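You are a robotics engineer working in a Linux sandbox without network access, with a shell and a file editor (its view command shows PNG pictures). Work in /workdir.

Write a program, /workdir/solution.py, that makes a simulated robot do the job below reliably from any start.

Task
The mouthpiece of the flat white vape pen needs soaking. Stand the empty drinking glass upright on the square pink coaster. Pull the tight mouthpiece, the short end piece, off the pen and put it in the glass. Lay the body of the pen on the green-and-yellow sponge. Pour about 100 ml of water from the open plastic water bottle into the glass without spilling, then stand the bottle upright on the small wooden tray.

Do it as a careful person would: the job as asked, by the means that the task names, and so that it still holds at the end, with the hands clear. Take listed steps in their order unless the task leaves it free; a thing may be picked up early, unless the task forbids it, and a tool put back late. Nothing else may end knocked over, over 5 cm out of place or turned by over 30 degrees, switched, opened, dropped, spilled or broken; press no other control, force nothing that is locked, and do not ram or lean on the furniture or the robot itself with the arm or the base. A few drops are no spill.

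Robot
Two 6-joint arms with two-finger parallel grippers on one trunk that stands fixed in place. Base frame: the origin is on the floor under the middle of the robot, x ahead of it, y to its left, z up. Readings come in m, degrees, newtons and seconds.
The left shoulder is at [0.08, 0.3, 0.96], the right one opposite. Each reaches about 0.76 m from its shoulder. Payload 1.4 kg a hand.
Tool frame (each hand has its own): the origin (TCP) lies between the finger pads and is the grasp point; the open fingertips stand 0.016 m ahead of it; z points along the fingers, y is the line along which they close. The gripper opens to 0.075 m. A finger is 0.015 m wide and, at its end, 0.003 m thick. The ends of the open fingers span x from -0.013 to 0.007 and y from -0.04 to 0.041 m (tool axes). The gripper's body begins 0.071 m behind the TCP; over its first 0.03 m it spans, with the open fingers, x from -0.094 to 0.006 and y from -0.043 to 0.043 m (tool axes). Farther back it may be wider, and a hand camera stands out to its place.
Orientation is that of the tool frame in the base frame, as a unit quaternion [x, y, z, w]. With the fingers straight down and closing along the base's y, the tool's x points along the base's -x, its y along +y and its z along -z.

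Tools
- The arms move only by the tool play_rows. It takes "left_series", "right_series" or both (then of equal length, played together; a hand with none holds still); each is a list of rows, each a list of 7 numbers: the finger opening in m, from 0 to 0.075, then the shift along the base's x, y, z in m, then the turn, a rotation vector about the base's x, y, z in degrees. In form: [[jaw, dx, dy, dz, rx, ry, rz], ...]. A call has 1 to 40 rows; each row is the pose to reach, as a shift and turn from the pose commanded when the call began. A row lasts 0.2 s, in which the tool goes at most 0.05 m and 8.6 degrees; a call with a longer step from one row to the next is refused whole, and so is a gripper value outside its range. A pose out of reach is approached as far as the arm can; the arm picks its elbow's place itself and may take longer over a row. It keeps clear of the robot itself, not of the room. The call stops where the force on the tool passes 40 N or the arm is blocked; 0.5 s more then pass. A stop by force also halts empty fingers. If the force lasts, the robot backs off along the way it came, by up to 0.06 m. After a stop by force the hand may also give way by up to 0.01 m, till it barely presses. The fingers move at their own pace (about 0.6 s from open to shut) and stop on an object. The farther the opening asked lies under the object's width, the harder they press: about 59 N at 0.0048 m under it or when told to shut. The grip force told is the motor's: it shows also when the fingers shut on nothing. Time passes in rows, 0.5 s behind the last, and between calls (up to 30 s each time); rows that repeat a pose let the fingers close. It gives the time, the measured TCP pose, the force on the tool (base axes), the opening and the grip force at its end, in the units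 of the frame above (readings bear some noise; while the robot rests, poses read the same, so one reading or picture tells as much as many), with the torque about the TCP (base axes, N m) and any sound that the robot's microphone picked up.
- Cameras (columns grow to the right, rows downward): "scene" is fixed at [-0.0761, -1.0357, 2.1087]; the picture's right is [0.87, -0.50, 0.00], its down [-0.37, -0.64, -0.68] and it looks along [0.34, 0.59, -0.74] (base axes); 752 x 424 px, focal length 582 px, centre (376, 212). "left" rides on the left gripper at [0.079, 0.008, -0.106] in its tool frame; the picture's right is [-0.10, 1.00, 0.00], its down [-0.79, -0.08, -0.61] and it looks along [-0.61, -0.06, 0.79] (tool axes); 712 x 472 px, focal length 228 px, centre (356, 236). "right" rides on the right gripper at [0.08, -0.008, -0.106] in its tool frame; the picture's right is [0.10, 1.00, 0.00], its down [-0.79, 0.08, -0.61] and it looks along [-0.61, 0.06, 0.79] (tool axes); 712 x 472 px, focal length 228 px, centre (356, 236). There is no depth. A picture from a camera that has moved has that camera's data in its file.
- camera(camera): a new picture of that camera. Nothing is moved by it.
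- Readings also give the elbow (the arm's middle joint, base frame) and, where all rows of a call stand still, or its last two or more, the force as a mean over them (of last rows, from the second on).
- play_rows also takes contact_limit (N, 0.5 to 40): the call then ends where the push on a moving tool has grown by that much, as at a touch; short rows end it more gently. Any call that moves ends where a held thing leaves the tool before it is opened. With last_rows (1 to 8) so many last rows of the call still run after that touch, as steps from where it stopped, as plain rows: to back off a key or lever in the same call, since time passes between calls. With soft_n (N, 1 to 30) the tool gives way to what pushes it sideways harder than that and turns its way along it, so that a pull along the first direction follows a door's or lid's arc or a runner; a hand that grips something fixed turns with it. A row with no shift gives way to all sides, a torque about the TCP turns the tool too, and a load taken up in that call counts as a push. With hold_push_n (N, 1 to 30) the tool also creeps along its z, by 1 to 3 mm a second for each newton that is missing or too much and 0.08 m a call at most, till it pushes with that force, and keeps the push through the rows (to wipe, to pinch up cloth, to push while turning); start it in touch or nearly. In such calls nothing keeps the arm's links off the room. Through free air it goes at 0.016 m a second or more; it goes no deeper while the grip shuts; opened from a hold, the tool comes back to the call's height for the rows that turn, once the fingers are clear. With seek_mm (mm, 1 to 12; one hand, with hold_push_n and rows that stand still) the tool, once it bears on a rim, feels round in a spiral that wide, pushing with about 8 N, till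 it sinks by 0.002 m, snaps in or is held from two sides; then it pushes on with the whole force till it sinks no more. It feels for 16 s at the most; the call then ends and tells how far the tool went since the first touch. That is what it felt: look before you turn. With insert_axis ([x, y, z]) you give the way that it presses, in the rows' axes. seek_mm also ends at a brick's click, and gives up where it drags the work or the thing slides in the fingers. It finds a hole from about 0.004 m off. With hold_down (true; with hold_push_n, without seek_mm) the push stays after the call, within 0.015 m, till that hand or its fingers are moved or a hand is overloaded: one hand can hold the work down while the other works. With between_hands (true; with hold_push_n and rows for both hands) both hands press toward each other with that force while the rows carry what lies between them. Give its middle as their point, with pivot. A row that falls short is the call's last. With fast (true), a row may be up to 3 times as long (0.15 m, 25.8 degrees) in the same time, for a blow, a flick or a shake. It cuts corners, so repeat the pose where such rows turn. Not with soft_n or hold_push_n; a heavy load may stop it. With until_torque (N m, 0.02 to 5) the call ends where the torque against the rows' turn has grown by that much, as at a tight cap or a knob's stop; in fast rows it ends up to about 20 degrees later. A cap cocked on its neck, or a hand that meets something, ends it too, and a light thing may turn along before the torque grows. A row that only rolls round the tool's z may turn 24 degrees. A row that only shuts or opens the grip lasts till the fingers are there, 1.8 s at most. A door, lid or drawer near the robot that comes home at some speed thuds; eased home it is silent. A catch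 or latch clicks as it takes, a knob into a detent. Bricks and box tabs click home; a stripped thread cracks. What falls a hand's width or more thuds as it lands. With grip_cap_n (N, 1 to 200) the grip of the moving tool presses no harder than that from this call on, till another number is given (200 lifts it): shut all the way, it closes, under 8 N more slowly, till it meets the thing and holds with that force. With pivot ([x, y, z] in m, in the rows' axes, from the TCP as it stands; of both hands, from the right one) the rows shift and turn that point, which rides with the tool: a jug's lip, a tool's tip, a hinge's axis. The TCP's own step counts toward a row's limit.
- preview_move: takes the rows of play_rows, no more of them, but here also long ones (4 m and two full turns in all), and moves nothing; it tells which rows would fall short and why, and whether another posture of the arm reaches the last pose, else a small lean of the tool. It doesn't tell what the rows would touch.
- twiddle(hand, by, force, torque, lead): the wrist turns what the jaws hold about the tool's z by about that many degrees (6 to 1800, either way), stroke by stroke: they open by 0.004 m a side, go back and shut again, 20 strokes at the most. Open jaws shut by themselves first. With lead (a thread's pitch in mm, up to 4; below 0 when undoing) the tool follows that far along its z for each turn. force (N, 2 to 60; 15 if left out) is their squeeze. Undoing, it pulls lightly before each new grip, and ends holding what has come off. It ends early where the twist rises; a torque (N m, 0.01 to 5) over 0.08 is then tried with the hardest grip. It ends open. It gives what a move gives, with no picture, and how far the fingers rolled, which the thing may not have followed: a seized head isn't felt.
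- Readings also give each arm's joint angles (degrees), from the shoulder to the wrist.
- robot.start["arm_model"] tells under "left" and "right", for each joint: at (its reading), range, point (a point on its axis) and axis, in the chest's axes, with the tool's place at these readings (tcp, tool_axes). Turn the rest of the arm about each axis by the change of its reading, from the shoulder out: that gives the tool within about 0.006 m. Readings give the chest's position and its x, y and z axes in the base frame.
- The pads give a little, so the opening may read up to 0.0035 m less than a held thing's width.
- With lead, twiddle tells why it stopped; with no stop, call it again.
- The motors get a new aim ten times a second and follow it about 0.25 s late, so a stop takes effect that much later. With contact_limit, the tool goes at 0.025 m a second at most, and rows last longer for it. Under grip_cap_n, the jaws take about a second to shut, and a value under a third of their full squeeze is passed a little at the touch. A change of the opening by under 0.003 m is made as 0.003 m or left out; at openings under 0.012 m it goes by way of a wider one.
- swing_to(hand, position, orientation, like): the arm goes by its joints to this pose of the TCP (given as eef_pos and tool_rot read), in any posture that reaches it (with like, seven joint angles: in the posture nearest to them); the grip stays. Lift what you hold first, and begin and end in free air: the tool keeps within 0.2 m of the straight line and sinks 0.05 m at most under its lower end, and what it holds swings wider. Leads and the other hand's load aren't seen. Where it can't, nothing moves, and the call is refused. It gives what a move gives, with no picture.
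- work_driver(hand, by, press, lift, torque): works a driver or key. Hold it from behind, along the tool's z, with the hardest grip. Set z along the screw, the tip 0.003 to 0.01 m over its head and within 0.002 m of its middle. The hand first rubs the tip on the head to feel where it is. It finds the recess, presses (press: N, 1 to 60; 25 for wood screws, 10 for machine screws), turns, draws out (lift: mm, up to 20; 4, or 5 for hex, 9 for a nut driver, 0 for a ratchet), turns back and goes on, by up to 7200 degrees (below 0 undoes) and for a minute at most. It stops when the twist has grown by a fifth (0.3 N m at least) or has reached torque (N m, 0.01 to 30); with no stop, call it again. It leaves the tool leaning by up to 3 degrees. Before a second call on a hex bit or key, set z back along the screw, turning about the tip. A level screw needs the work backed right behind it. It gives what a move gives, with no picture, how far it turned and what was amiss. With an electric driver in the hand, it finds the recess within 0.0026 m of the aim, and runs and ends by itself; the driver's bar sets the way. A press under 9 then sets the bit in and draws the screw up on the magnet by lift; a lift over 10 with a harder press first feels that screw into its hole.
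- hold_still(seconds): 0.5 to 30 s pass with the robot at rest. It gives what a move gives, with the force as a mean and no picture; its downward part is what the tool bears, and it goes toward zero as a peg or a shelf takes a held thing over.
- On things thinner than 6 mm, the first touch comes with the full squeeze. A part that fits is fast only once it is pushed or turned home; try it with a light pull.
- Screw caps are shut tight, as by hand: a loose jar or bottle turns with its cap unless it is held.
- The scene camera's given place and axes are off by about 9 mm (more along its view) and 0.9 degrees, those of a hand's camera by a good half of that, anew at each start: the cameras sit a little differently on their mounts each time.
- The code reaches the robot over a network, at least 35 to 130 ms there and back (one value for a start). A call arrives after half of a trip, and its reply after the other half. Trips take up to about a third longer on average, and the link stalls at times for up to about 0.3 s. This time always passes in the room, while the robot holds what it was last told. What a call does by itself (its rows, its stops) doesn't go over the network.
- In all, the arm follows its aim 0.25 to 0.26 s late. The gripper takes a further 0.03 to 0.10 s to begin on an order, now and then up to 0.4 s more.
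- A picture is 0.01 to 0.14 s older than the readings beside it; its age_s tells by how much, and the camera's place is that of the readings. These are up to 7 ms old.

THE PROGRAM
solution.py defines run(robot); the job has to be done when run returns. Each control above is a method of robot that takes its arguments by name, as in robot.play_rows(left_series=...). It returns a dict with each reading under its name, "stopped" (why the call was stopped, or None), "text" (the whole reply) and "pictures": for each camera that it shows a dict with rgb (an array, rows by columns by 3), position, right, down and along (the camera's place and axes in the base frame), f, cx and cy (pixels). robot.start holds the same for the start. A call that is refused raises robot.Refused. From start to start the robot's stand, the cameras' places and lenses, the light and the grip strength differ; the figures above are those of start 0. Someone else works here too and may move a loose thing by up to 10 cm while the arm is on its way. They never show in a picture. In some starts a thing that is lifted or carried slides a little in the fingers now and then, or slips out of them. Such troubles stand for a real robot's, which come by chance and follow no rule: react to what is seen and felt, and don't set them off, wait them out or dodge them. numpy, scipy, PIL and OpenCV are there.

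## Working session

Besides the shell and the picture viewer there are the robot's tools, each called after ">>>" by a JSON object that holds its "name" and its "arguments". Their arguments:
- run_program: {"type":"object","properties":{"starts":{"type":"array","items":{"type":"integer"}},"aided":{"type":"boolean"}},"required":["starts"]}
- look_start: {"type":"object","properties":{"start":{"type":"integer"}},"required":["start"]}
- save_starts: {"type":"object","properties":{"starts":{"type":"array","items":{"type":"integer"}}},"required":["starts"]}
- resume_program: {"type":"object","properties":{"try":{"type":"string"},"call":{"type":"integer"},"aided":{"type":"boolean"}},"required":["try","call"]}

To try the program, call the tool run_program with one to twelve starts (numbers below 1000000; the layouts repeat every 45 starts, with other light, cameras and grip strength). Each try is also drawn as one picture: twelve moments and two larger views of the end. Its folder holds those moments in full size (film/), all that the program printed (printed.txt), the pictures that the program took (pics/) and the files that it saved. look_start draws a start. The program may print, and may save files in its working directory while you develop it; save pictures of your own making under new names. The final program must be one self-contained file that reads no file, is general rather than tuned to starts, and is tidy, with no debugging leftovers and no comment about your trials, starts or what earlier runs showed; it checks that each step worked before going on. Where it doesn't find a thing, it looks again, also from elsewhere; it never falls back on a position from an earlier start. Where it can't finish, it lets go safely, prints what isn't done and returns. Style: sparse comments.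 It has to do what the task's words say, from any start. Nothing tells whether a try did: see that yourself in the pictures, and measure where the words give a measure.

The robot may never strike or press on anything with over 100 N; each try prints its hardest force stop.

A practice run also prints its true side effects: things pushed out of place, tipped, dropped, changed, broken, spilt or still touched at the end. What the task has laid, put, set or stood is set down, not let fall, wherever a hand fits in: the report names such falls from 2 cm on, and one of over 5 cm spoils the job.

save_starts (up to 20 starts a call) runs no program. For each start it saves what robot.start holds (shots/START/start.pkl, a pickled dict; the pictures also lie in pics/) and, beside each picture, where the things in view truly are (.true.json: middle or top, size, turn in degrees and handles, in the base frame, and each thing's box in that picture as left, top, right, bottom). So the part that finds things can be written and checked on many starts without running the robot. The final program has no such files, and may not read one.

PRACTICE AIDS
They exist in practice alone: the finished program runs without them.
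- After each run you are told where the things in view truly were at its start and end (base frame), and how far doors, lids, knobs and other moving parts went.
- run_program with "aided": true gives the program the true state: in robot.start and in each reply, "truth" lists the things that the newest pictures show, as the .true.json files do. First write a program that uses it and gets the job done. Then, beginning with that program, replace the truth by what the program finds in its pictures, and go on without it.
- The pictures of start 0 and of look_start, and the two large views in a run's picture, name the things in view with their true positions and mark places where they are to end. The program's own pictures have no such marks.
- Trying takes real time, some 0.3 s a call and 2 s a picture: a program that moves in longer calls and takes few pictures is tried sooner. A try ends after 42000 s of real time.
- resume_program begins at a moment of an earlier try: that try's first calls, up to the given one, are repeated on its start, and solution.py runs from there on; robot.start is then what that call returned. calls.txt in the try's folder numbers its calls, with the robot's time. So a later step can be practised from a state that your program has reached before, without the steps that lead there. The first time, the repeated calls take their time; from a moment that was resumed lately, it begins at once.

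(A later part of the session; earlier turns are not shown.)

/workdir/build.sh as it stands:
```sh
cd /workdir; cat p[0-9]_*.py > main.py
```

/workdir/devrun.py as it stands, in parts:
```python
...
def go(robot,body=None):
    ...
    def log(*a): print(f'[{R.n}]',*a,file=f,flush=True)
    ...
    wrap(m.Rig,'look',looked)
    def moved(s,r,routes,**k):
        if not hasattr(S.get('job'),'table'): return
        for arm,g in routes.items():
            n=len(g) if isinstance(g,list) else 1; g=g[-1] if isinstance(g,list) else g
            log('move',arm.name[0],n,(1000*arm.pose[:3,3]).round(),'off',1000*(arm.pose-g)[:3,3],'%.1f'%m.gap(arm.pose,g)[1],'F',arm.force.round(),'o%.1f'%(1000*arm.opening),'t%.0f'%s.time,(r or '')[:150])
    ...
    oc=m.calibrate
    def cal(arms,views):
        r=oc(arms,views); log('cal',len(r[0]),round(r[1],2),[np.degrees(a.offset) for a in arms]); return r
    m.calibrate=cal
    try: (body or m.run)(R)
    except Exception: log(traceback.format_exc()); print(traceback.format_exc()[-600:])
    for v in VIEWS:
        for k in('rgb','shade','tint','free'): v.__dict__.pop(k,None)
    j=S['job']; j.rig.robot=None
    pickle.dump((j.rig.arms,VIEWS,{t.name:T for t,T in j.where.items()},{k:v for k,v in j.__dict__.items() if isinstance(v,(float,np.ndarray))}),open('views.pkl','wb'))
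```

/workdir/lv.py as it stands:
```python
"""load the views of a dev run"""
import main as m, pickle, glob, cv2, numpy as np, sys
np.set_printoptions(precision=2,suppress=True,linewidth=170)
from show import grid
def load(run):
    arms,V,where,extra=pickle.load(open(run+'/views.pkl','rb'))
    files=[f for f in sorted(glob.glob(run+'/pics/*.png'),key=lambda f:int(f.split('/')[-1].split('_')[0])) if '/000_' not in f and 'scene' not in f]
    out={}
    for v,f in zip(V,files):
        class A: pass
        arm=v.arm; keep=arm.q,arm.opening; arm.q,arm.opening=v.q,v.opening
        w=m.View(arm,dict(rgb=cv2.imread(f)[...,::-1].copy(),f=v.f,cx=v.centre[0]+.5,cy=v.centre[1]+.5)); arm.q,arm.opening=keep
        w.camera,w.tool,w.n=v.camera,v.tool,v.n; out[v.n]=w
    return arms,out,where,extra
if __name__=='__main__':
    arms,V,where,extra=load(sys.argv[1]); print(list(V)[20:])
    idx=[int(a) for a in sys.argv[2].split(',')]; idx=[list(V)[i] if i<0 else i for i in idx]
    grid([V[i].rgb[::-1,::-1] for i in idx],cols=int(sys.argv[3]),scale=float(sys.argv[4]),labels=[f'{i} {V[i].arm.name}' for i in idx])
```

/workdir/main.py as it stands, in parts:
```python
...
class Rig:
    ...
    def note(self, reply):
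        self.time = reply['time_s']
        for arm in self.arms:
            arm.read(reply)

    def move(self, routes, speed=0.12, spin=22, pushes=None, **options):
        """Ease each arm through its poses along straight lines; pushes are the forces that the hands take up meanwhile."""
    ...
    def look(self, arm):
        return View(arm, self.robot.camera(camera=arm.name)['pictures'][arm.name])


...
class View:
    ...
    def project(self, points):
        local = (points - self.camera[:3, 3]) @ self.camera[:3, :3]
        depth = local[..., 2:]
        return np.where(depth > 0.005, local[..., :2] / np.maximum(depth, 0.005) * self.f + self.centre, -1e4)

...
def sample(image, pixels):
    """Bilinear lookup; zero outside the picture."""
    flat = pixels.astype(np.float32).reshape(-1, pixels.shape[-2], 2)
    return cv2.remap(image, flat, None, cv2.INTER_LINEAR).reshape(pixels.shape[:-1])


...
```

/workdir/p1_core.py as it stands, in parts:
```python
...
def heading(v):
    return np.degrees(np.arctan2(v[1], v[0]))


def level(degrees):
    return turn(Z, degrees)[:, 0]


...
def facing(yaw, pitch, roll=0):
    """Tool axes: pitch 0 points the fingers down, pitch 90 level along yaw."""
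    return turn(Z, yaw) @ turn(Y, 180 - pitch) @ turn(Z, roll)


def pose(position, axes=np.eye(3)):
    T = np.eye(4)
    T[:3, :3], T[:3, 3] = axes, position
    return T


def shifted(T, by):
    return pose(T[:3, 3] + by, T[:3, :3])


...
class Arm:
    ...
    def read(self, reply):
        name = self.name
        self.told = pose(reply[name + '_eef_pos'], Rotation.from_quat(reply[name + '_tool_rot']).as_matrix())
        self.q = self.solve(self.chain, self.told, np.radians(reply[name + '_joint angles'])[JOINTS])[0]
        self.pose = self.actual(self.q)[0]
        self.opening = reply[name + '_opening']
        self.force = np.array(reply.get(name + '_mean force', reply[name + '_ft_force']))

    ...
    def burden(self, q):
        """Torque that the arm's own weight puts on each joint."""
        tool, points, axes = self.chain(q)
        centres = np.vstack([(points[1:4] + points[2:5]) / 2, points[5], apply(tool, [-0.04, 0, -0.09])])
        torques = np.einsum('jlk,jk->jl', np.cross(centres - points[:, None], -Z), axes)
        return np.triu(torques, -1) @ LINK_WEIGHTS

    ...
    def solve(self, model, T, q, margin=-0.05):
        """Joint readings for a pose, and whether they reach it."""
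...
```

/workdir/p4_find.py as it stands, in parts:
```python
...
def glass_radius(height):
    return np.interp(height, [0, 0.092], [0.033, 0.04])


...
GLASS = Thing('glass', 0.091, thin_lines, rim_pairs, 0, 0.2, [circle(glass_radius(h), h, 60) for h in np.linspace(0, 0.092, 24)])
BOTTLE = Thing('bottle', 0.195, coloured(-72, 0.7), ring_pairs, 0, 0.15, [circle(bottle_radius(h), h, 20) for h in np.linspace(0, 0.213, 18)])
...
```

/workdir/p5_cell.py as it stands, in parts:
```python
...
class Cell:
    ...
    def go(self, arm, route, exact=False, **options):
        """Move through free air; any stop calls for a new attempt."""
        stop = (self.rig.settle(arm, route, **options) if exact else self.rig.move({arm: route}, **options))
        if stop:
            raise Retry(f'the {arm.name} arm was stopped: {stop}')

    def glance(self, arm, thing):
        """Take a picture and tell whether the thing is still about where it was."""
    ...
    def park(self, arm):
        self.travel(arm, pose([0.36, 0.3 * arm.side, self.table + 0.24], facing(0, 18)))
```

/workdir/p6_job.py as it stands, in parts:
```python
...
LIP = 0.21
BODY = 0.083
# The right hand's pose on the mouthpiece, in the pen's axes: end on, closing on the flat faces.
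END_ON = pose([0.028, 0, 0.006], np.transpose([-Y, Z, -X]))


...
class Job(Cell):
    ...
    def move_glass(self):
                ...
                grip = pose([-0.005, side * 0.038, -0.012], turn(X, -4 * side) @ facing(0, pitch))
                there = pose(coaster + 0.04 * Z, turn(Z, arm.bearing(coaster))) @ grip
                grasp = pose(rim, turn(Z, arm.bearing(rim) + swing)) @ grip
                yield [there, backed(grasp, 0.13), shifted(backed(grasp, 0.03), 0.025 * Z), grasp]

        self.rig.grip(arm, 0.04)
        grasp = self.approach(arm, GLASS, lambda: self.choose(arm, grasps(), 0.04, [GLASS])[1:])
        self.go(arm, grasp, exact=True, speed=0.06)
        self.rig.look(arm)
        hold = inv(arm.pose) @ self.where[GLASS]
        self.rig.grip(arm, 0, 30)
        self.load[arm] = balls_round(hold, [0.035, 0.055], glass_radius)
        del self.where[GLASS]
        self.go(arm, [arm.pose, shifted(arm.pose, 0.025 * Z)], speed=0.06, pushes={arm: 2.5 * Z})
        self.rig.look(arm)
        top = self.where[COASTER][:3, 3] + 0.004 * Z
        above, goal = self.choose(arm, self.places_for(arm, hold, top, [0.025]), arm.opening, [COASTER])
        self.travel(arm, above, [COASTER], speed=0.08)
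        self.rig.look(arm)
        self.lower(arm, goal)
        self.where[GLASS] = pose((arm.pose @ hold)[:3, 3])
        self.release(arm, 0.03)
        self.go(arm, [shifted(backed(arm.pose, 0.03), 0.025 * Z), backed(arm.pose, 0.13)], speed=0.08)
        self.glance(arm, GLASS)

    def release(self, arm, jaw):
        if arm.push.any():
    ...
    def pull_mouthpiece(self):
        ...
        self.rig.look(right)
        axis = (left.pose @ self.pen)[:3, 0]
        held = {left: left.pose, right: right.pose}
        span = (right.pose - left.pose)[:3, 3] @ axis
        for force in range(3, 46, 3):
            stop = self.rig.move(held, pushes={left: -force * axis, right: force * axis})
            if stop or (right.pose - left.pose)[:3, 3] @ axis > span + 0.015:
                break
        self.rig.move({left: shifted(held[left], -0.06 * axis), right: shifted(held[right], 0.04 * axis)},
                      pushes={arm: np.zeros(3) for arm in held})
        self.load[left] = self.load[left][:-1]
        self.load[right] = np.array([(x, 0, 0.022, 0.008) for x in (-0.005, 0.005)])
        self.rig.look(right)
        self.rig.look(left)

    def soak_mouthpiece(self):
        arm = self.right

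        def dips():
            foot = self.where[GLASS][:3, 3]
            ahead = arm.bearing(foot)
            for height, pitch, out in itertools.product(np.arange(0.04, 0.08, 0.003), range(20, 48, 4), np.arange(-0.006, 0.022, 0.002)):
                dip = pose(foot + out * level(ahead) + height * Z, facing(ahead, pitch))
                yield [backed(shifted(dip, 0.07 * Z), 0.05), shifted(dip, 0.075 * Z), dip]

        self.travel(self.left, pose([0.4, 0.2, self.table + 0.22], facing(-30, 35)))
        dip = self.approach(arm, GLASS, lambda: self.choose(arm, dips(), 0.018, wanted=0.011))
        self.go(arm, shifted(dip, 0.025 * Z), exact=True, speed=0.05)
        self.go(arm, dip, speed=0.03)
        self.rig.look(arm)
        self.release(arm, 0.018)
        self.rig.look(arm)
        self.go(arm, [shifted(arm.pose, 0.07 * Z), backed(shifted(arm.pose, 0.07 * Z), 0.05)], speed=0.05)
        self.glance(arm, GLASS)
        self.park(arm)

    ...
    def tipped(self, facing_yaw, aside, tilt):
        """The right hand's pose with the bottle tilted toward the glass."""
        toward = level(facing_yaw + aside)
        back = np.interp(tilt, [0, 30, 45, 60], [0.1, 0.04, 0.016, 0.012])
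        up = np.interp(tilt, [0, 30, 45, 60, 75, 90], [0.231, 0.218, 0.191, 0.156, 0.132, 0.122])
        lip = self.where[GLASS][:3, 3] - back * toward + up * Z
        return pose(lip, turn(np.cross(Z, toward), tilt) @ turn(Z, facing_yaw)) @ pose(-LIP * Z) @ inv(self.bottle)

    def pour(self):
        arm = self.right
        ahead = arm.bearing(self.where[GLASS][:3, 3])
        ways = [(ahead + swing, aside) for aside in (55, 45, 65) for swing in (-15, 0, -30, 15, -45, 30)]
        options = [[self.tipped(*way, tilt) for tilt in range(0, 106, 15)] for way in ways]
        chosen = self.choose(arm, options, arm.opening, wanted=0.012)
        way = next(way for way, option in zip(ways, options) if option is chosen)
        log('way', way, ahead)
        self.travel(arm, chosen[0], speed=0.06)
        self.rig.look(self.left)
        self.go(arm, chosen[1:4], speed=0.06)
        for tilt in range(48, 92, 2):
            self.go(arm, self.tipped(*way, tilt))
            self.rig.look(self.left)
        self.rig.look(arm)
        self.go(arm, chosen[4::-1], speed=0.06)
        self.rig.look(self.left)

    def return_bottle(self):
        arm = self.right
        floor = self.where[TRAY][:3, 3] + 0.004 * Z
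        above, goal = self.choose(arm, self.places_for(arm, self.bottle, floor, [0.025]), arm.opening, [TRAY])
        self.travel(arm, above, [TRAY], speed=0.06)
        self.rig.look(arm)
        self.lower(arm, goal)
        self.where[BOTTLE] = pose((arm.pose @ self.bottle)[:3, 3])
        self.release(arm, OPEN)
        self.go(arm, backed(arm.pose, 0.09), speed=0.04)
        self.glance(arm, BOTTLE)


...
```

View /workdir/v/m.png

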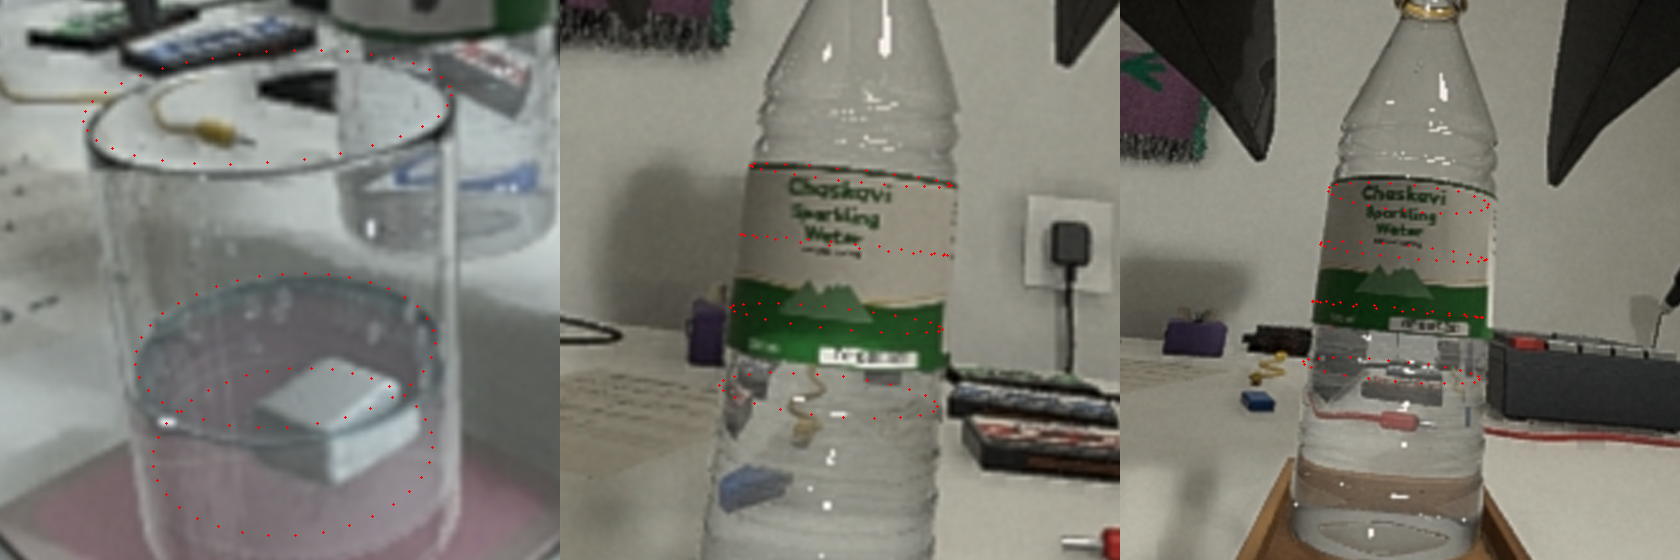

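```bash
cd /workdir
python - <<'EOF'
s=open('p4_find.py').read()
s+='''

def water_level(view, dry, foot):
    """Height of the water over the glass's foot: up to where the far wall has changed its colour since the dry picture."""
    change = view.tint - dry.tint
    change = np.hypot(*(cv2.GaussianBlur(part.astype(np.float32), (0, 0), 0.7) for part in (change.real, change.imag)))
    heights = np.arange(0.004, 0.075, 0.0005)
    arc = np.array([level(heading(foot - view.camera[:3, 3]) + angle) for angle in range(-60, 61, 5)])
    wall = foot + (glass_radius(heights) - 0.002)[:, None, None] * arc + heights[:, None, None] * Z
    profile = np.median(sample(change, view.project(wall)), 1)
    return heights[np.cumsum(np.minimum(profile, 0.06) - 0.022 - np.median(profile[-30:])).argmax()]
'''
open('p4_find.py','w').write(s)
s=open('p6_job.py').read()
s=s.replace("BODY = 0.083\n","BODY = 0.083\nFLOOR = 0.012\nFILL = 0.0415\n")
s=s.replace('''        self.rig.move({left: shifted(held[left], -0.06 * axis), right: shifted(held[right], 0.04 * axis)},
                      pushes={arm: np.zeros(3) for arm in held})
''','''        left.push = right.push = np.zeros(3)
''')
s=s.replace("self.where[GLASS] = pose((arm.pose @ hold)[:3, 3])","self.where[GLASS] = pose(np.r_[(arm.pose @ hold)[:2, 3], top[2]])")
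s=s.replace("self.where[BOTTLE] = pose((arm.pose @ self.bottle)[:3, 3])","self.where[BOTTLE] = pose(np.r_[(arm.pose @ self.bottle)[:2, 3], floor[2]])")
s=s.replace("self.go(arm, dip, speed=0.03)","self.go(arm, dip, exact=True, speed=0.03)")
s=s.replace("[0.1, 0.04, 0.016, 0.012]","[0.1, 0.042, 0.02, 0.016]")
s=s.replace('''        self.glance(arm, GLASS)

    def pick_bottle''','''        self.rig.look(arm)

    def pick_bottle''')
a=s.index("        self.go(arm, chosen[1:4], speed=0.06)"); b=s.index("    def return_bottle")
s=s[:a]+'''        self.go(arm, chosen[1:3] + [self.tipped(*way, 40)], speed=0.06)
        foot, dry = self.where[GLASS][:3, 3], self.rig.look(self.left)
        tilt, water = 40, 0
        for _ in range(4):
            rise = 0
            while water < FILL - 0.001 and tilt < 112:
                if rise < 0.0015:
                    tilt += 1 if water > FLOOR else np.interp(tilt, [45, 75], [5, 2])
                self.go(arm, self.tipped(*way, tilt))
                seen = water_level(self.rig.look(self.left), dry, foot)
                water, rise = seen, seen - max(water, FLOOR)
                log('pour', round(tilt, 1), round(1000 * water, 1))
            self.go(arm, self.tipped(*way, tilt - 12), spin=40)
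            self.rig.note(self.rig.robot.hold_still(seconds=1))
            water = water_level(self.rig.look(self.left), dry, foot)
            log('still', round(1000 * water, 1))
            if water > FILL - 0.002:
                break
            tilt -= 1
        self.rig.look(arm)
        self.go(arm, chosen[int(tilt - 12) // 15::-1], speed=0.06)
        self.rig.look(self.left)

'''+s[b:]
open('p6_job.py','w').write(s)
s=open('p5_cell.py').read()
s=s.replace("pose([0.36, 0.3 * arm.side, self.table + 0.24], facing(0, 18))","pose([0.33, 0.26 * arm.side, self.table + 0.27], facing(0, 18))")
open('p5_cell.py','w').write(s)
s=open('devrun.py').read()
s=s.replace("    def moved(s,r,routes,**k):\n","""    LAG=[]
    def moved(s,r,routes,**k):
        for arm in routes: LAG.append((R.n,arm.name,arm.q,arm.solve(arm.chain,arm.command,arm.q)[0],arm.sense,arm.burden(arm.q),arm.push,bool(r)))
""")
s=s.replace("    j=S['job']","    pickle.dump(LAG,open('lag.pkl','wb'))\n    j=S['job']")
open('devrun.py','w').write(s)
EOF
sh build.sh; cat > t21.py <<'EOF'
from lv import *
arms,V,where,extra=load('runs/014_start3')
G=np.array([.608,-.103,.754])
print([(n,round(1000*m.water_level(V[n],V[144],G),1)) for n in (146,170,178,180,182,184,186,189)])
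EOF
python t21.py
```

```text
[(146, np.float64(4.0)), (170, np.float64(4.0)), (178, np.float64(4.0)), (180, np.float64(4.0)), (182, np.float64(14.5)), (184, np.float64(18.5)), (186, np.float64(27.0)), (189, np.float64(35.5))]
```

>>> {"name": "run_program", "arguments": {"starts": [0,1,2,4,5,8,11,12], "aided": true}}

```text
start 0: the program ran to its end; ended at 283 s after 222 calls; force stops 0; side effects: none; picture: runs/015_start0/film.png
truly, at the start (base frame, m): drinking glass middle [0.53, -0.27, 0.796], turned -90.0 degrees; coaster middle [0.66, -0.15, 0.752], turned -90.0 degrees; vape pen middle [0.509, 0.232, 0.756], turned 68.0 degrees; vape mouthpiece middle [0.559, 0.212, 0.756], turned 68.0 degrees; sponge middle [0.5, -0.14, 0.766]; water bottle middle [0.67, -0.31, 0.856], turned -90.0 degrees; wooden tray middle [0.53, -0.4, 0.756], turned 0.0 degrees; end of the coiled cable middle [0.446, 0.318, 0.756], turned -79.0 degrees; headphone cable middle [0.443, 0.25, 0.655]; studio headphones middle [0.532, 0.045, 0.792], turned -66.0 degrees; computer mouse middle [0.554, 0.513, 0.763], turned -89.0 degrees; chequered mouse pad middle [0.584, 0.472, 0.751], turned -91.0 degrees; menu mouse button middle [0.587, 0.5, 0.764], slid to -0.0 (shut 0.0, open 0.001); main mouse button middle [0.587, 0.527, 0.763], slid to -0.0 (shut 0.0, open 0.001); A5 piano key middle [0.706, 0.281, 0.792], turned to -0.0 degrees (shut 0.0, open 3.0); G5 piano key middle [0.707, 0.307, 0.792], turned to -0.0 degrees (shut 0.0, open 3.0)
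truly, at the end (base frame, m): drinking glass middle [0.659, -0.151, 0.8], turned -75.0 degrees; coaster middle [0.66, -0.15, 0.752], turned -90.0 degrees; vape pen middle [0.496, -0.129, 0.788], turned 31.0 degrees; sponge middle [0.5, -0.14, 0.766]; water bottle middle [0.532, -0.398, 0.86], turned -101.0 degrees; wooden tray middle [0.53, -0.4, 0.756], turned 0.0 degrees; end of the coiled cable middle [0.446, 0.318, 0.756], turned -79.0 degrees; studio headphones middle [0.532, 0.045, 0.792], turned -66.0 degrees; headphone cable middle [0.443, 0.25, 0.655]; computer mouse middle [0.554, 0.513, 0.763], turned -89.0 degrees; chequered mouse pad middle [0.584, 0.472, 0.751], turned -91.0 degrees; menu mouse button middle [0.587, 0.5, 0.764], slid to -0.0 (shut 0.0, open 0.001); B5 piano key middle [0.705, 0.256, 0.792], turned to -0.0 degrees (shut 0.0, open 3.0); A5 piano key middle [0.706, 0.281, 0.792], turned to -0.0 degrees (shut 0.0, open 3.0); G5 piano key middle [0.707, 0.307, 0.792], turned to -0.0 degrees (shut 0.0, open 3.0); F5 piano key middle [0.707, 0.332, 0.792], turned to -0.0 degrees (shut 0.0, open 3.0)
truly, parts that move: menu mouse button slides from 0 (shut) to 1 (open) mm: -0 at the start, -0 to -0 on the way, -0 at the end; main mouse button slides from 0 (shut) to 1 (open) mm: -0 at the start, -0 to -0 on the way, -0 at the end; A5 piano key turns from 0 (shut) to 3 (open) degrees: -0 at the start, -0 to -0 on the way, -0 at the end; G5 piano key turns from 0 (shut) to 3 (open) degrees: -0 at the start, -0 to -0 on the way, -0 at the end; B4 piano key turns from 0 (shut) to 3 (open) degrees: -0 at the start, -0 to -0 on the way, -0 at the end; C5 piano key turns from 0 (shut) to 3 (open) degrees: -0 at the start, -0 to -0 on the way, -0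 at the end; A4 piano key turns from 0 (shut) to 3 (open) degrees: -0 at the start, -0 to -0 on the way, -0 at the end; second shift key slides from 0 (shut) to 1 (open) mm: -0 at the start, -0 to -0 on the way, -0 at the end

start 1: the program ran to its end; ended at 277 s after 219 calls; force stops 0; side effects: none; picture: runs/015_start1/film.png
truly, at the start (base frame, m): drinking glass middle [0.53, -0.22, 0.796], turned -90.0 degrees; coaster middle [0.66, -0.1, 0.752], turned -90.0 degrees; vape pen middle [0.509, 0.282, 0.756], turned 68.0 degrees; vape mouthpiece middle [0.559, 0.262, 0.756], turned 68.0 degrees; sponge middle [0.5, -0.09, 0.766]; water bottle middle [0.67, -0.26, 0.856], turned -90.0 degrees; wooden tray middle [0.53, -0.35, 0.756], turned 0.0 degrees; end of the coiled cable middle [0.446, 0.368, 0.756], turned -79.0 degrees; headphone cable middle [0.443, 0.3, 0.655]; studio headphones middle [0.532, 0.095, 0.792], turned -66.0 degrees; chequered mouse pad middle [0.584, 0.522, 0.751], turned -91.0 degrees; computer mouse middle [0.554, 0.563, 0.763], turned -89.0 degrees; B5 piano key middle [0.705, 0.306, 0.792], turned to -0.0 degrees (shut 0.0, open 3.0); A5 piano key middle [0.706, 0.331, 0.792], turned to -0.0 degrees (shut 0.0, open 3.0); G5 piano key middle [0.707, 0.357, 0.792], turned to -0.0 degrees (shut 0.0, open 3.0); C6 piano key middle [0.714, 0.285, 0.792], turned to -0.0 degrees (shut 0.0, open 3.0)
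truly, at the end (base frame, m): drinking glass middle [0.651, -0.102, 0.8], turned -88.0 degrees; coaster middle [0.66, -0.1, 0.752], turned -90.0 degrees; vape pen middle [0.493, -0.08, 0.788], turned 33.0 degrees; sponge middle [0.5, -0.091, 0.766]; water bottle middle [0.52, -0.349, 0.86], turned -100.0 degrees; wooden tray middle [0.53, -0.35, 0.756], turned 0.0 degrees; end of the coiled cable middle [0.446, 0.368, 0.756], turned -79.0 degrees; studio headphones middle [0.532, 0.095, 0.792], turned -66.0 degrees; headphone cable middle [0.443, 0.3, 0.655]; B5 piano key middle [0.705, 0.306, 0.792], turned to -0.0 degrees (shut 0.0, open 3.0); A5 piano key middle [0.706, 0.331, 0.792], turned to -0.0 degrees (shut 0.0, open 3.0); C6 piano key middle [0.714, 0.285, 0.792], turned to -0.0 degrees (shut 0.0, open 3.0)
truly, parts that move: B5 piano key turns from 0 (shut) to 3 (open) degrees: -0 at the start, -0 to -0 on the way, -0 at the end; A5 piano key turns from 0 (shut) to 3 (open) degrees: -0 at the start, -0 to -0 on the way, -0 at the end; G5 piano key turns from 0 (shut) to 3 (open) degrees: -0 at the start, -0 to -0 on the way, -0 at the end; C6 piano key turns from 0 (shut) to 3 (open) degrees: -0 at the start, -0 to -0 on the way, -0 at the end; menu mouse button slides from 0 (shut) to 1 (open) mm: -0 at the start, -0 to -0 on the way, -0 at the end; main mouse button slides from 0 (shut) to 1 (open) mm: -0 at the start, -0 to -0 on the way, -0 at the end; D5 piano key turns from 0 (shut) to 3 (open) degrees: -0 at the start, -0 to -0 on the way, -0 at the end; E5 piano key turns from 0 (shut) to 3 (open) degrees: -0 at the start, -0 to -0 on the way, -0 at the end

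start 2: the program ran to its end; ended at 54 s after 40 calls; force stops 0; side effects: none; picture: runs/015_start2/film.png
truly, at the start (base frame, m): drinking glass middle [0.48, -0.17, 0.796], turned -90.0 degrees; coaster middle [0.61, -0.05, 0.752], turned -90.0 degrees; vape pen middle [0.459, 0.332, 0.756], turned 68.0 degrees; vape mouthpiece middle [0.509, 0.312, 0.756], turned 68.0 degrees; sponge middle [0.45, -0.04, 0.766]; water bottle middle [0.62, -0.21, 0.856], turned -90.0 degrees; wooden tray middle [0.48, -0.3, 0.756], turned 0.0 degrees; end of the coiled cable middle [0.396, 0.418, 0.756], turned -79.0 degrees; studio headphones middle [0.482, 0.145, 0.792], turned -66.0 degrees; headphone cable middle [0.393, 0.35, 0.655]; B5 piano key middle [0.655, 0.356, 0.792], turned to -0.0 degrees (shut 0.0, open 3.0); C6 piano key middle [0.664, 0.335, 0.792], turned to -0.0 degrees (shut 0.0, open 3.0); A5 piano key middle [0.656, 0.381, 0.792], turned to -0.0 degrees (shut 0.0, open 3.0); G5 piano key middle [0.657, 0.407, 0.792], turned to -0.0 degrees (shut 0.0, open 3.0); F5 piano key middle [0.657, 0.432, 0.792], turned to -0.0 degrees (shut 0.0, open 3.0); A sharp 5 piano key middle [0.692, 0.366, 0.798], turned to -0.0 degrees (shut 0.0, open 3.0)
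truly, at the end (base frame, m): drinking glass middle [0.514, -0.121, 0.796], turned -102.0 degrees; coaster middle [0.61, -0.05, 0.752], turned -90.0 degrees; vape pen middle [0.459, 0.332, 0.756], turned 68.0 degrees; vape mouthpiece middle [0.509, 0.312, 0.756], turned 68.0 degrees; sponge middle [0.45, -0.04, 0.766]; water bottle middle [0.62, -0.21, 0.856], turned -90.0 degrees; wooden tray middle [0.48, -0.3, 0.756], turned 0.0 degrees; studio headphones middle [0.482, 0.145, 0.792], turned -66.0 degrees; usb stick middle [0.721, -0.217, 0.754], turned -70.0 degrees; end of the coiled cable middle [0.396, 0.418, 0.756], turned -79.0 degrees; patch lead plug middle [0.697, -0.302, 0.755], turned -171.0 degrees; music sheet middle [0.83, -0.065, 0.75], its own corners [[0.744, 0.031, 0.75], [0.711, -0.113, 0.75], [0.916, -0.161, 0.751], [0.949, -0.017, 0.751]], 100% lying open; C6 piano key middle [0.664, 0.335, 0.792], turned to -0.0 degrees (shut 0.0, open 3.0); B5 piano key middle [0.655, 0.356, 0.792], turned to -0.0 degrees (shut 0.0, open 3.0); wireless headset middle [0.707, 0.204, 0.79], turned -66.0 degrees; A5 piano key middle [0.656, 0.381, 0.792], turned to -0.0 degrees (shut 0.0, open 3.0)
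truly, parts that move: B5 piano key turns from 0 (shut) to 3 (open) degrees: -0 at the start, -0 to -0 on the way, -0 at the end; C6 piano key turns from 0 (shut) to 3 (open) degrees: -0 at the start, -0 to -0 on the way, -0 at the end; A5 piano key turns from 0 (shut) to 3 (open) degrees: -0 at the start, -0 to -0 on the way, -0 at the end; G5 piano key turns from 0 (shut) to 3 (open) degrees: -0 at the start, -0 to -0 on the way, -0 at the end; F5 piano key turns from 0 (shut) to 3 (open) degrees: -0 at the start, -0 to -0 on the way, -0 at the end; A sharp 5 piano key turns from 0 (shut) to 3 (open) degrees: -0 at the start, -0 to -0 on the way, -0 at the end; E5 piano key turns from 0 (shut) to 3 (open) degrees: -0 at the start, -0 to -0 on the way, -0 at the end; D5 piano key turns from 0 (shut) to 3 (open) degrees: -0 at the start, -0 to -0 on the way, -0 at the end
 line 1022, in run
    job.move_glass()
    ~~~~~~~~~~~~~~^^
  File "/workdir/main.py", line 828, in move_glass
    self.travel(arm, above, [COASTER], speed=0.08)
    ~~~~~~~~~~~^^^^^^^^^^^^^^^^^^^^^^^^^^^^^^^^^^^
  File "/workdir/main.py", line 710, in travel
    self.go(arm, chosen + [goal], speed=speed)
    ~~~~~~~^^^^^^^^^^^^^^^^^^^^^^^^^^^^^^^^^^^
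  File "/workdir/main.py", line 716, in go
    raise Retry(f'the {arm.name} arm was stopped: {stop}')
main.Retry: the right arm was stopped: stopped in row 6 (right hand): the held thing left the tool; the commanded pose is now the measured one

start 4: the program ran to its end; ended at 253 s after 203 calls; force stops 0; side effects: none; picture: runs/015_start4/film.png
truly, at the start (base frame, m): drinking glass middle [0.53, -0.27, 0.796], turned -90.0 degrees; coaster middle [0.66, -0.15, 0.752], turned -90.0 degrees; vape pen middle [0.509, 0.232, 0.756], turned 68.0 degrees; vape mouthpiece middle [0.559, 0.212, 0.756], turned 68.0 degrees; sponge middle [0.5, -0.14, 0.766]; water bottle middle [0.67, -0.31, 0.856], turned -90.0 degrees; wooden tray middle [0.53, -0.4, 0.756], turned 0.0 degrees; end of the coiled cable middle [0.446, 0.318, 0.756], turned -79.0 degrees; headphone cable middle [0.443, 0.25, 0.655]; studio headphones middle [0.532, 0.045, 0.792], turned -66.0 degrees; computer mouse middle [0.554, 0.513, 0.763], turned -89.0 degrees; chequered mouse pad middle [0.584, 0.472, 0.751], turned -91.0 degrees; menu mouse button middle [0.587, 0.5, 0.764], slid to -0.0 (shut 0.0, open 0.001); main mouse button middle [0.587, 0.527, 0.763], slid to -0.0 (shut 0.0, open 0.001); A5 piano key middle [0.706, 0.281, 0.792], turned to -0.0 degrees (shut 0.0, open 3.0); G5 piano key middle [0.707, 0.307, 0.792], turned to -0.0 degrees (shut 0.0, open 3.0)
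truly, at the end (base frame, m): drinking glass middle [0.647, -0.151, 0.8], turned -83.0 degrees; coaster middle [0.66, -0.15, 0.752], turned -90.0 degrees; vape pen middle [0.496, -0.129, 0.788], turned 30.0 degrees; sponge middle [0.5, -0.14, 0.766]; water bottle middle [0.524, -0.397, 0.86], turned -101.0 degrees; wooden tray middle [0.53, -0.4, 0.756], turned 0.0 degrees; end of the coiled cable middle [0.446, 0.318, 0.756], turned -79.0 degrees; studio headphones middle [0.532, 0.045, 0.792], turned -66.0 degrees; headphone cable middle [0.443, 0.25, 0.655]; computer mouse middle [0.554, 0.513, 0.763], turned -89.0 degrees; chequered mouse pad middle [0.584, 0.472, 0.751], turned -91.0 degrees; menu mouse button middle [0.587, 0.5, 0.764], slid to -0.0 (shut 0.0, open 0.001); B5 piano key middle [0.705, 0.256, 0.792], turned to -0.0 degrees (shut 0.0, open 3.0); A5 piano key middle [0.706, 0.281, 0.792], turned to -0.0 degrees (shut 0.0, open 3.0); G5 piano key middle [0.707, 0.307, 0.792], turned to -0.0 degrees (shut 0.0, open 3.0); F5 piano key middle [0.707, 0.332, 0.792], turned to -0.0 degrees (shut 0.0, open 3.0)
truly, parts that move: menu mouse button slides from 0 (shut) to 1 (open) mm: -0 at the start, -0 to -0 on the way, -0 at the end; main mouse button slides from 0 (shut) to 1 (open) mm: -0 at the start, -0 to -0 on the way, -0 at the end; A5 piano key turns from 0 (shut) to 3 (open) degrees: -0 at the start, -0 to -0 on the way, -0 at the end; G5 piano key turns from 0 (shut) to 3 (open) degrees: -0 at the start, -0 to -0 on the way, -0 at the end; B4 piano key turns from 0 (shut) to 3 (open) degrees: -0 at the start, -0 to -0 on the way, -0 at the end; C5 piano key turns from 0 (shut) to 3 (open) degrees: -0 at the start, -0 to -0 on the way, -0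 at the end; A4 piano key turns from 0 (shut) to 3 (open) degrees: -0 at the start, -0 to -0 on the way, -0 at the end; right arrow key slides from 0 (shut) to 1 (open) mm: -0 at the start, -0 to -0 on the way, -0 at the end

start 5: the program ran to its end; ended at 131 s after 100 calls; force stops 0; side effects: none; picture: runs/015_start5/film.png
truly, at the start (base frame, m): drinking glass middle [0.53, -0.22, 0.796], turned -90.0 degrees; coaster middle [0.66, -0.1, 0.752], turned -90.0 degrees; vape pen middle [0.509, 0.282, 0.756], turned 68.0 degrees; vape mouthpiece middle [0.559, 0.262, 0.756], turned 68.0 degrees; sponge middle [0.5, -0.09, 0.766]; water bottle middle [0.67, -0.26, 0.856], turned -90.0 degrees; wooden tray middle [0.53, -0.35, 0.756], turned 0.0 degrees; end of the coiled cable middle [0.446, 0.368, 0.756], turned -79.0 degrees; headphone cable middle [0.443, 0.3, 0.655]; studio headphones middle [0.532, 0.095, 0.792], turned -66.0 degrees; chequered mouse pad middle [0.584, 0.522, 0.751], turned -91.0 degrees; B5 piano key middle [0.705, 0.306, 0.792], turned to -0.0 degrees (shut 0.0, open 3.0); computer mouse middle [0.554, 0.563, 0.763], turned -89.0 degrees; A5 piano key middle [0.706, 0.331, 0.792], turned to -0.0 degrees (shut 0.0, open 3.0); G5 piano key middle [0.707, 0.357, 0.792], turned to -0.0 degrees (shut 0.0, open 3.0); C6 piano key middle [0.714, 0.285, 0.792], turned to -0.0 degrees (shut 0.0, open 3.0)
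truly, at the end (base frame, m): drinking glass middle [0.653, -0.099, 0.8], turned -85.0 degrees; coaster middle [0.66, -0.1, 0.752], turned -90.0 degrees; vape pen middle [0.509, 0.282, 0.756], turned 68.0 degrees; vape mouthpiece middle [0.559, 0.262, 0.756], turned 68.0 degrees; sponge middle [0.5, -0.09, 0.766]; water bottle middle [0.67, -0.26, 0.856], turned -90.0 degrees; wooden tray middle [0.53, -0.35, 0.756], turned 0.0 degrees; end of the coiled cable middle [0.446, 0.368, 0.756], turned -79.0 degrees; studio headphones middle [0.532, 0.095, 0.792], turned -66.0 degrees; B5 piano key middle [0.705, 0.306, 0.792], turned to -0.0 degrees (shut 0.0, open 3.0); A5 piano key middle [0.706, 0.331, 0.792], turned to -0.0 degrees (shut 0.0, open 3.0); C6 piano key middle [0.714, 0.285, 0.792], turned to -0.0 degrees (shut 0.0, open 3.0); G5 piano key middle [0.707, 0.357, 0.792], turned to -0.0 degrees (shut 0.0, open 3.0); headphone cable middle [0.443, 0.3, 0.655]; F5 piano key middle [0.707, 0.382, 0.792], turned to -0.0 degrees (shut 0.0, open 3.0); E5 piano key middle [0.709, 0.401, 0.792], turned to -0.0 degrees (shut 0.0, open 3.0)
truly, parts that move: B5 piano key turns from 0 (shut) to 3 (open) degrees: -0 at the start, -0 to -0 on the way, -0 at the end; A5 piano key turns from 0 (shut) to 3 (open) degrees: -0 at the start, -0 to -0 on the way, -0 at the end; G5 piano key turns from 0 (shut) to 3 (open) degrees: -0 at the start, -0 to -0 on the way, -0 at the end; C6 piano key turns from 0 (shut) to 3 (open) degrees: -0 at the start, -0 to -0 on the way, -0 at the end; menu mouse button slides from 0 (shut) to 1 (open) mm: -0 at the start, -0 to -0 on the way, -0 at the end; main mouse button slides from 0 (shut) to 1 (open) mm: -0 at the start, -0 to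 -0 on the way, -0 at the end; D5 piano key turns from 0 (shut) to 3 (open) degrees: -0 at the start, -0 to -0 on the way, -0 at the end; E5 piano key turns from 0 (shut) to 3 (open) degrees: -0 at the start, -0 to -0 on the way, -0 at the end
Traceback (most recent call last):
  File "/workdir/devrun.py", line 36, in go
    try: (body or m.run)(R)
         ~~~~~~~~~~~~~~~^^^
  File "/workdir/main.py", line 1023, in run
    job.pick_pen()
    ~~~~~~~~~~~~^^
  File "/workdir/main.py", line 851, in pick_pen
    self.approach(arm, PEN, lambda: self.choose(arm, grasps(), 0.04, [PEN]))
    ~~~~~~~~~~~~~^^^^^^^^^^^^^^^^^^^^^^^^^^^^^^^^^^^^^^^^^^^^^^^^^^^^^^^^^^^
  File "/workdir/main.py", line 762, in approach
    raise Failed(f'the {thing.name} does not stay in sight')
main.Failed: the pen does not stay in sight

start 8: the program ran to its end; ended at 65 s after 51 calls; force stops 0; side effects: none; picture: runs/015_start8/film.png
truly, at the start (base frame, m): drinking glass middle [0.53, -0.27, 0.796], turned -90.0 degrees; coaster middle [0.66, -0.15, 0.752], turned -90.0 degrees; vape pen middle [0.509, 0.232, 0.756], turned 68.0 degrees; vape mouthpiece middle [0.559, 0.212, 0.756], turned 68.0 degrees; sponge middle [0.5, -0.14, 0.766]; water bottle middle [0.67, -0.31, 0.856], turned -90.0 degrees; wooden tray middle [0.53, -0.4, 0.756], turned 0.0 degrees; end of the coiled cable middle [0.446, 0.318, 0.756], turned -79.0 degrees; headphone cable middle [0.443, 0.25, 0.655]; studio headphones middle [0.532, 0.045, 0.792], turned -66.0 degrees; computer mouse middle [0.554, 0.513, 0.763], turned -89.0 degrees; chequered mouse pad middle [0.584, 0.472, 0.751], turned -91.0 degrees; A5 piano key middle [0.706, 0.281, 0.792], turned to -0.0 degrees (shut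 0.0, open 3.0); G5 piano key middle [0.707, 0.307, 0.792], turned to -0.0 degrees (shut 0.0, open 3.0); B5 piano key middle [0.705, 0.256, 0.792], turned to -0.0 degrees (shut 0.0, open 3.0); F5 piano key middle [0.707, 0.332, 0.792], turned to -0.0 degrees (shut 0.0, open 3.0)
truly, at the end (base frame, m): drinking glass middle [0.65, -0.154, 0.8], turned -83.0 degrees; coaster middle [0.66, -0.15, 0.752], turned -90.0 degrees; vape pen middle [0.509, 0.232, 0.756], turned 68.0 degrees; vape mouthpiece middle [0.559, 0.212, 0.756], turned 68.0 degrees; sponge middle [0.5, -0.14, 0.766]; water bottle middle [0.67, -0.31, 0.856], turned -90.0 degrees; wooden tray middle [0.53, -0.4, 0.756], turned 0.0 degrees; end of the coiled cable middle [0.446, 0.318, 0.756], turned -79.0 degrees; studio headphones middle [0.532, 0.045, 0.792], turned -66.0 degrees; wireless headset middle [0.757, 0.104, 0.79], turned -66.0 degrees; usb stick middle [0.771, -0.317, 0.754], turned -70.0 degrees; headphone cable middle [0.443, 0.25, 0.655]; B5 piano key middle [0.705, 0.256, 0.792], turned to -0.0 degrees (shut 0.0, open 3.0); A5 piano key middle [0.706, 0.281, 0.792], turned to -0.0 degrees (shut 0.0, open 3.0); G5 piano key middle [0.707, 0.307, 0.792], turned to -0.0 degrees (shut 0.0, open 3.0); C6 piano key middle [0.714, 0.235, 0.792], turned to -0.0 degrees (shut 0.0, open 3.0)
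truly, parts that move: A5 piano key turns from 0 (shut) to 3 (open) degrees: -0 at the start, -0 to -0 on the way, -0 at the end; G5 piano key turns from 0 (shut) to 3 (open) degrees: -0 at the start, -0 to -0 on the way, -0 at the end; B5 piano key turns from 0 (shut) to 3 (open) degrees: -0 at the start, -0 to -0 on the way, -0 at the end; F5 piano key turns from 0 (shut) to 3 (open) degrees: -0 at the start, -0 to -0 on the way, -0 at the end; menu mouse button slides from 0 (shut) to 1 (open) mm: -0 at the start, -0 to -0 on the way, -0 at the end; main mouse button slides from 0 (shut) to 1 (open) mm: -0 at the start, -0 to -0 on the way, -0 at the end; B4 piano key turns from 0 (shut) to 3 (open) degrees: -0 at the start, -0 to -0 on the way, -0 at the end; C5 piano key turns from 0 (shut) to 3 (open) degrees: -0 at the start, -0 to -0 on the way, -0 at the end
m, PEN, lambda: self.choose(arm, grasps(), 0.04, [PEN]))
    ~~~~~~~~~~~~~^^^^^^^^^^^^^^^^^^^^^^^^^^^^^^^^^^^^^^^^^^^^^^^^^^^^^^^^^^^
  File "/workdir/main.py", line 749, in approach
    *stations, last = plan()
                      ~~~~^^
  File "/workdir/main.py", line 851, in <lambda>
    self.approach(arm, PEN, lambda: self.choose(arm, grasps(), 0.04, [PEN]))
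                                    ~~~~~~~~~~~^^^^^^^^^^^^^^^^^^^^^^^^^^^^
  File "/workdir/main.py", line 685, in choose
    raise Failed(f'the {arm.name} hand has no room or reach')
main.Failed: the left hand has no room or reach

start 11: the program ran to its end; ended at 122 s after 91 calls; force stops 0; side effects: none; picture: runs/015_start11/film.png
truly, at the start (base frame, m): drinking glass middle [0.43, -0.27, 0.796], turned -90.0 degrees; coaster middle [0.56, -0.15, 0.752], turned -90.0 degrees; vape pen middle [0.409, 0.232, 0.756], turned 68.0 degrees; vape mouthpiece middle [0.459, 0.212, 0.756], turned 68.0 degrees; sponge middle [0.4, -0.14, 0.766]; water bottle middle [0.57, -0.31, 0.856], turned -90.0 degrees; wooden tray middle [0.43, -0.4, 0.756], turned 0.0 degrees; end of the coiled cable middle [0.346, 0.318, 0.756], turned -79.0 degrees; G5 piano key middle [0.607, 0.307, 0.792], turned to -0.0 degrees (shut 0.0, open 3.0); A5 piano key middle [0.606, 0.281, 0.792], turned to -0.0 degrees (shut 0.0, open 3.0); F5 piano key middle [0.607, 0.332, 0.792], turned to -0.0 degrees (shut 0.0, open 3.0); B5 piano key middle [0.605, 0.256, 0.792], turned to -0.0 degrees (shut 0.0, open 3.0); chequered mouse pad middle [0.484, 0.472, 0.751], turned -91.0 degrees; E5 piano key middle [0.609, 0.351, 0.792], turned to -0.0 degrees (shut 0.0, open 3.0); D5 piano key middle [0.61, 0.376, 0.792], turned to -0.0 degrees (shut 0.0, open 3.0); C6 piano key middle [0.614, 0.235, 0.792], turned to -0.0 degrees (shut 0.0, open 3.0)
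truly, at the end (base frame, m): drinking glass middle [0.549, -0.152, 0.8], turned -84.0 degrees; coaster middle [0.56, -0.15, 0.752], turned -90.0 degrees; vape pen middle [0.409, 0.232, 0.756], turned 68.0 degrees; vape mouthpiece middle [0.459, 0.212, 0.756], turned 68.0 degrees; sponge middle [0.4, -0.14, 0.766]; water bottle middle [0.57, -0.31, 0.856], turned -90.0 degrees; wooden tray middle [0.43, -0.4, 0.756], turned 0.0 degrees; end of the coiled cable middle [0.346, 0.318, 0.756], turned -79.0 degrees; studio headphones middle [0.432, 0.045, 0.792], turned -66.0 degrees; B5 piano key middle [0.605, 0.256, 0.792], turned to -0.0 degrees (shut 0.0, open 3.0); A5 piano key middle [0.606, 0.281, 0.792], turned to -0.0 degrees (shut 0.0, open 3.0); C6 piano key middle [0.614, 0.235, 0.792], turned to -0.0 degrees (shut 0.0, open 3.0); G5 piano key middle [0.607, 0.307, 0.792], turned to -0.0 degrees (shut 0.0, open 3.0); headphone cable middle [0.343, 0.25, 0.655]; F5 piano key middle [0.607, 0.332, 0.792], turned to -0.0 degrees (shut 0.0, open 3.0); E5 piano key middle [0.609, 0.351, 0.792], turned to -0.0 degrees (shut 0.0, open 3.0)
truly, parts that move: G5 piano key turns from 0 (shut) to 3 (open) degrees: -0 at the start, -0 to -0 on the way, -0 at the end; A5 piano key turns from 0 (shut) to 3 (open) degrees: -0 at the start, -0 to -0 on the way, -0 at the end; F5 piano key turns from 0 (shut) to 3 (open) degrees: -0 at the start, -0 to -0 on the way, -0 at the end; B5 piano key turns from 0 (shut) to 3 (open) degrees: -0 at the start, -0 to -0 on the way, -0 at the end; E5 piano key turns from 0 (shut) to 3 (open) degrees: -0 at the start, -0 to -0 on the way, -0 at the end; D5 piano key turns from 0 (shut) to 3 (open) degrees: -0 at the start, -0 to -0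 on the way, -0 at the end; C6 piano key turns from 0 (shut) to 3 (open) degrees: -0 at the start, -0 to -0 on the way, -0 at the end; B4 piano key turns from 0 (shut) to 3 (open) degrees: -0 at the start, -0 to -0 on the way, -0 at the end
Traceback (most recent call last):
  File "/workdir/devrun.py", line 36, in go
    try: (body or m.run)(R)
         ~~~~~~~~~~~~~~~^^^
  File "/workdir/main.py", line 1023, in run
    job.pick_pen()
    ~~~~~~~~~~~~^^
  File "/workdir/main.py", line 851, in pick_pen
    self.approach(arm, PEN, lambda: self.choose(arm, grasps(), 0.04, [PEN]))
    ~~~~~~~~~~~~~^^^^^^^^^^^^^^^^^^^^^^^^^^^^^^^^^^^^^^^^^^^^^^^^^^^^^^^^^^^
  File "/workdir/main.py", line 762, in approach
    raise Failed(f'the {thing.name} does not stay in sight')
main.Failed: the pen does not stay in sight

start 12: the program ran to its end; ended at 247 s after 179 calls; force stops 0; side effects: none; picture: runs/015_start12/film.png
truly, at the start (base frame, m): drinking glass middle [0.53, -0.27, 0.796], turned -90.0 degrees; coaster middle [0.66, -0.15, 0.752], turned -90.0 degrees; vape pen middle [0.509, 0.232, 0.756], turned 68.0 degrees; vape mouthpiece middle [0.559, 0.212, 0.756], turned 68.0 degrees; sponge middle [0.5, -0.14, 0.766]; water bottle middle [0.67, -0.31, 0.856], turned -90.0 degrees; wooden tray middle [0.53, -0.4, 0.756], turned 0.0 degrees; end of the coiled cable middle [0.446, 0.318, 0.756], turned -79.0 degrees; headphone cable middle [0.443, 0.25, 0.655]; studio headphones middle [0.532, 0.045, 0.792], turned -66.0 degrees; computer mouse middle [0.554, 0.513, 0.763], turned -89.0 degrees; chequered mouse pad middle [0.584, 0.472, 0.751], turned -91.0 degrees; menu mouse button middle [0.587, 0.5, 0.764], slid to -0.0 (shut 0.0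, open 0.001); main mouse button middle [0.587, 0.527, 0.763], slid to -0.0 (shut 0.0, open 0.001); G5 piano key middle [0.707, 0.307, 0.792], turned to -0.0 degrees (shut 0.0, open 3.0); A5 piano key middle [0.706, 0.281, 0.792], turned to -0.0 degrees (shut 0.0, open 3.0)
truly, at the end (base frame, m): drinking glass middle [0.654, -0.15, 0.8], turned -81.0 degrees; coaster middle [0.66, -0.15, 0.752], turned -90.0 degrees; vape pen middle [0.498, -0.132, 0.788], turned 29.0 degrees; vape mouthpiece middle [0.671, -0.147, 0.778], turned 11.0 degrees; sponge middle [0.5, -0.14, 0.766]; water bottle middle [0.67, -0.31, 0.856], turned -90.0 degrees; wooden tray middle [0.53, -0.4, 0.756], turned 0.0 degrees; studio headphones middle [0.532, 0.045, 0.792], turned -66.0 degrees; wireless headset middle [0.757, 0.104, 0.79], turned -66.0 degrees; usb stick middle [0.771, -0.317, 0.754], turned -70.0 degrees; patch lead plug middle [0.747, -0.402, 0.755], turned -171.0 degrees; music sheet middle [0.88, -0.165, 0.75], its own corners [[0.794, -0.069, 0.75], [0.761, -0.213, 0.75], [0.966, -0.261, 0.751], [0.999, -0.117, 0.751]], 100% lying open; C6 piano key middle [0.714, 0.235, 0.792], turned to -0.0 degrees (shut 0.0, open 3.0); coiled headphone cable middle [0.734, 0.225, 0.758]; B5 piano key middle [0.705, 0.256, 0.792], turned to -0.0 degrees (shut 0.0, open 3.0); patch lead middle [0.743, -0.521, 0.753]
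truly, parts that move: menu mouse button slides from 0 (shut) to 1 (open) mm: -0 at the start, -0 to -0 on the way, -0 at the end; main mouse button slides from 0 (shut) to 1 (open) mm: -0 at the start, -0 to -0 on the way, -0 at the end; G5 piano key turns from 0 (shut) to 3 (open) degrees: -0 at the start, -0 to -0 on the way, -0 at the end; A5 piano key turns from 0 (shut) to 3 (open) degrees: -0 at the start, -0 to -0 on the way, -0 at the end; B4 piano key turns from 0 (shut) to 3 (open) degrees: -0 at the start, -0 to -0 on the way, -0 at the end; C5 piano key turns from 0 (shut) to 3 (open) degrees: -0 at the start, -0 to -0 on the way, -0 at the end; A4 piano key turns from 0 (shut) to 3 (open) degrees: -0 at the start, -0 to -0 on the way, -0 at the end; right arrow key slides from 0 (shut) to 1 (open) mm: -0 at the start, -0 to -0 on the way, -0 at the end
Traceback (most recent call last):
  File "/workdir/devrun.py", line 36, in go
    try: (body or m.run)(R)
         ~~~~~~~~~~~~~~~^^^
  File "/workdir/main.py", line 1028, in run
    job.pick_bottle()
    ~~~~~~~~~~~~~~~^^
  File "/workdir/main.py", line 952, in pick_bottle
    grasp = self.approach(arm, BOTTLE, lambda: self.choose(arm, grasps(), OPEN, [BOTTLE]))
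  File "/workdir/main.py", line 762, in approach
    raise Failed(f'the {thing.name} does not stay in sight')
main.Failed: the bottle does not stay in sight
```

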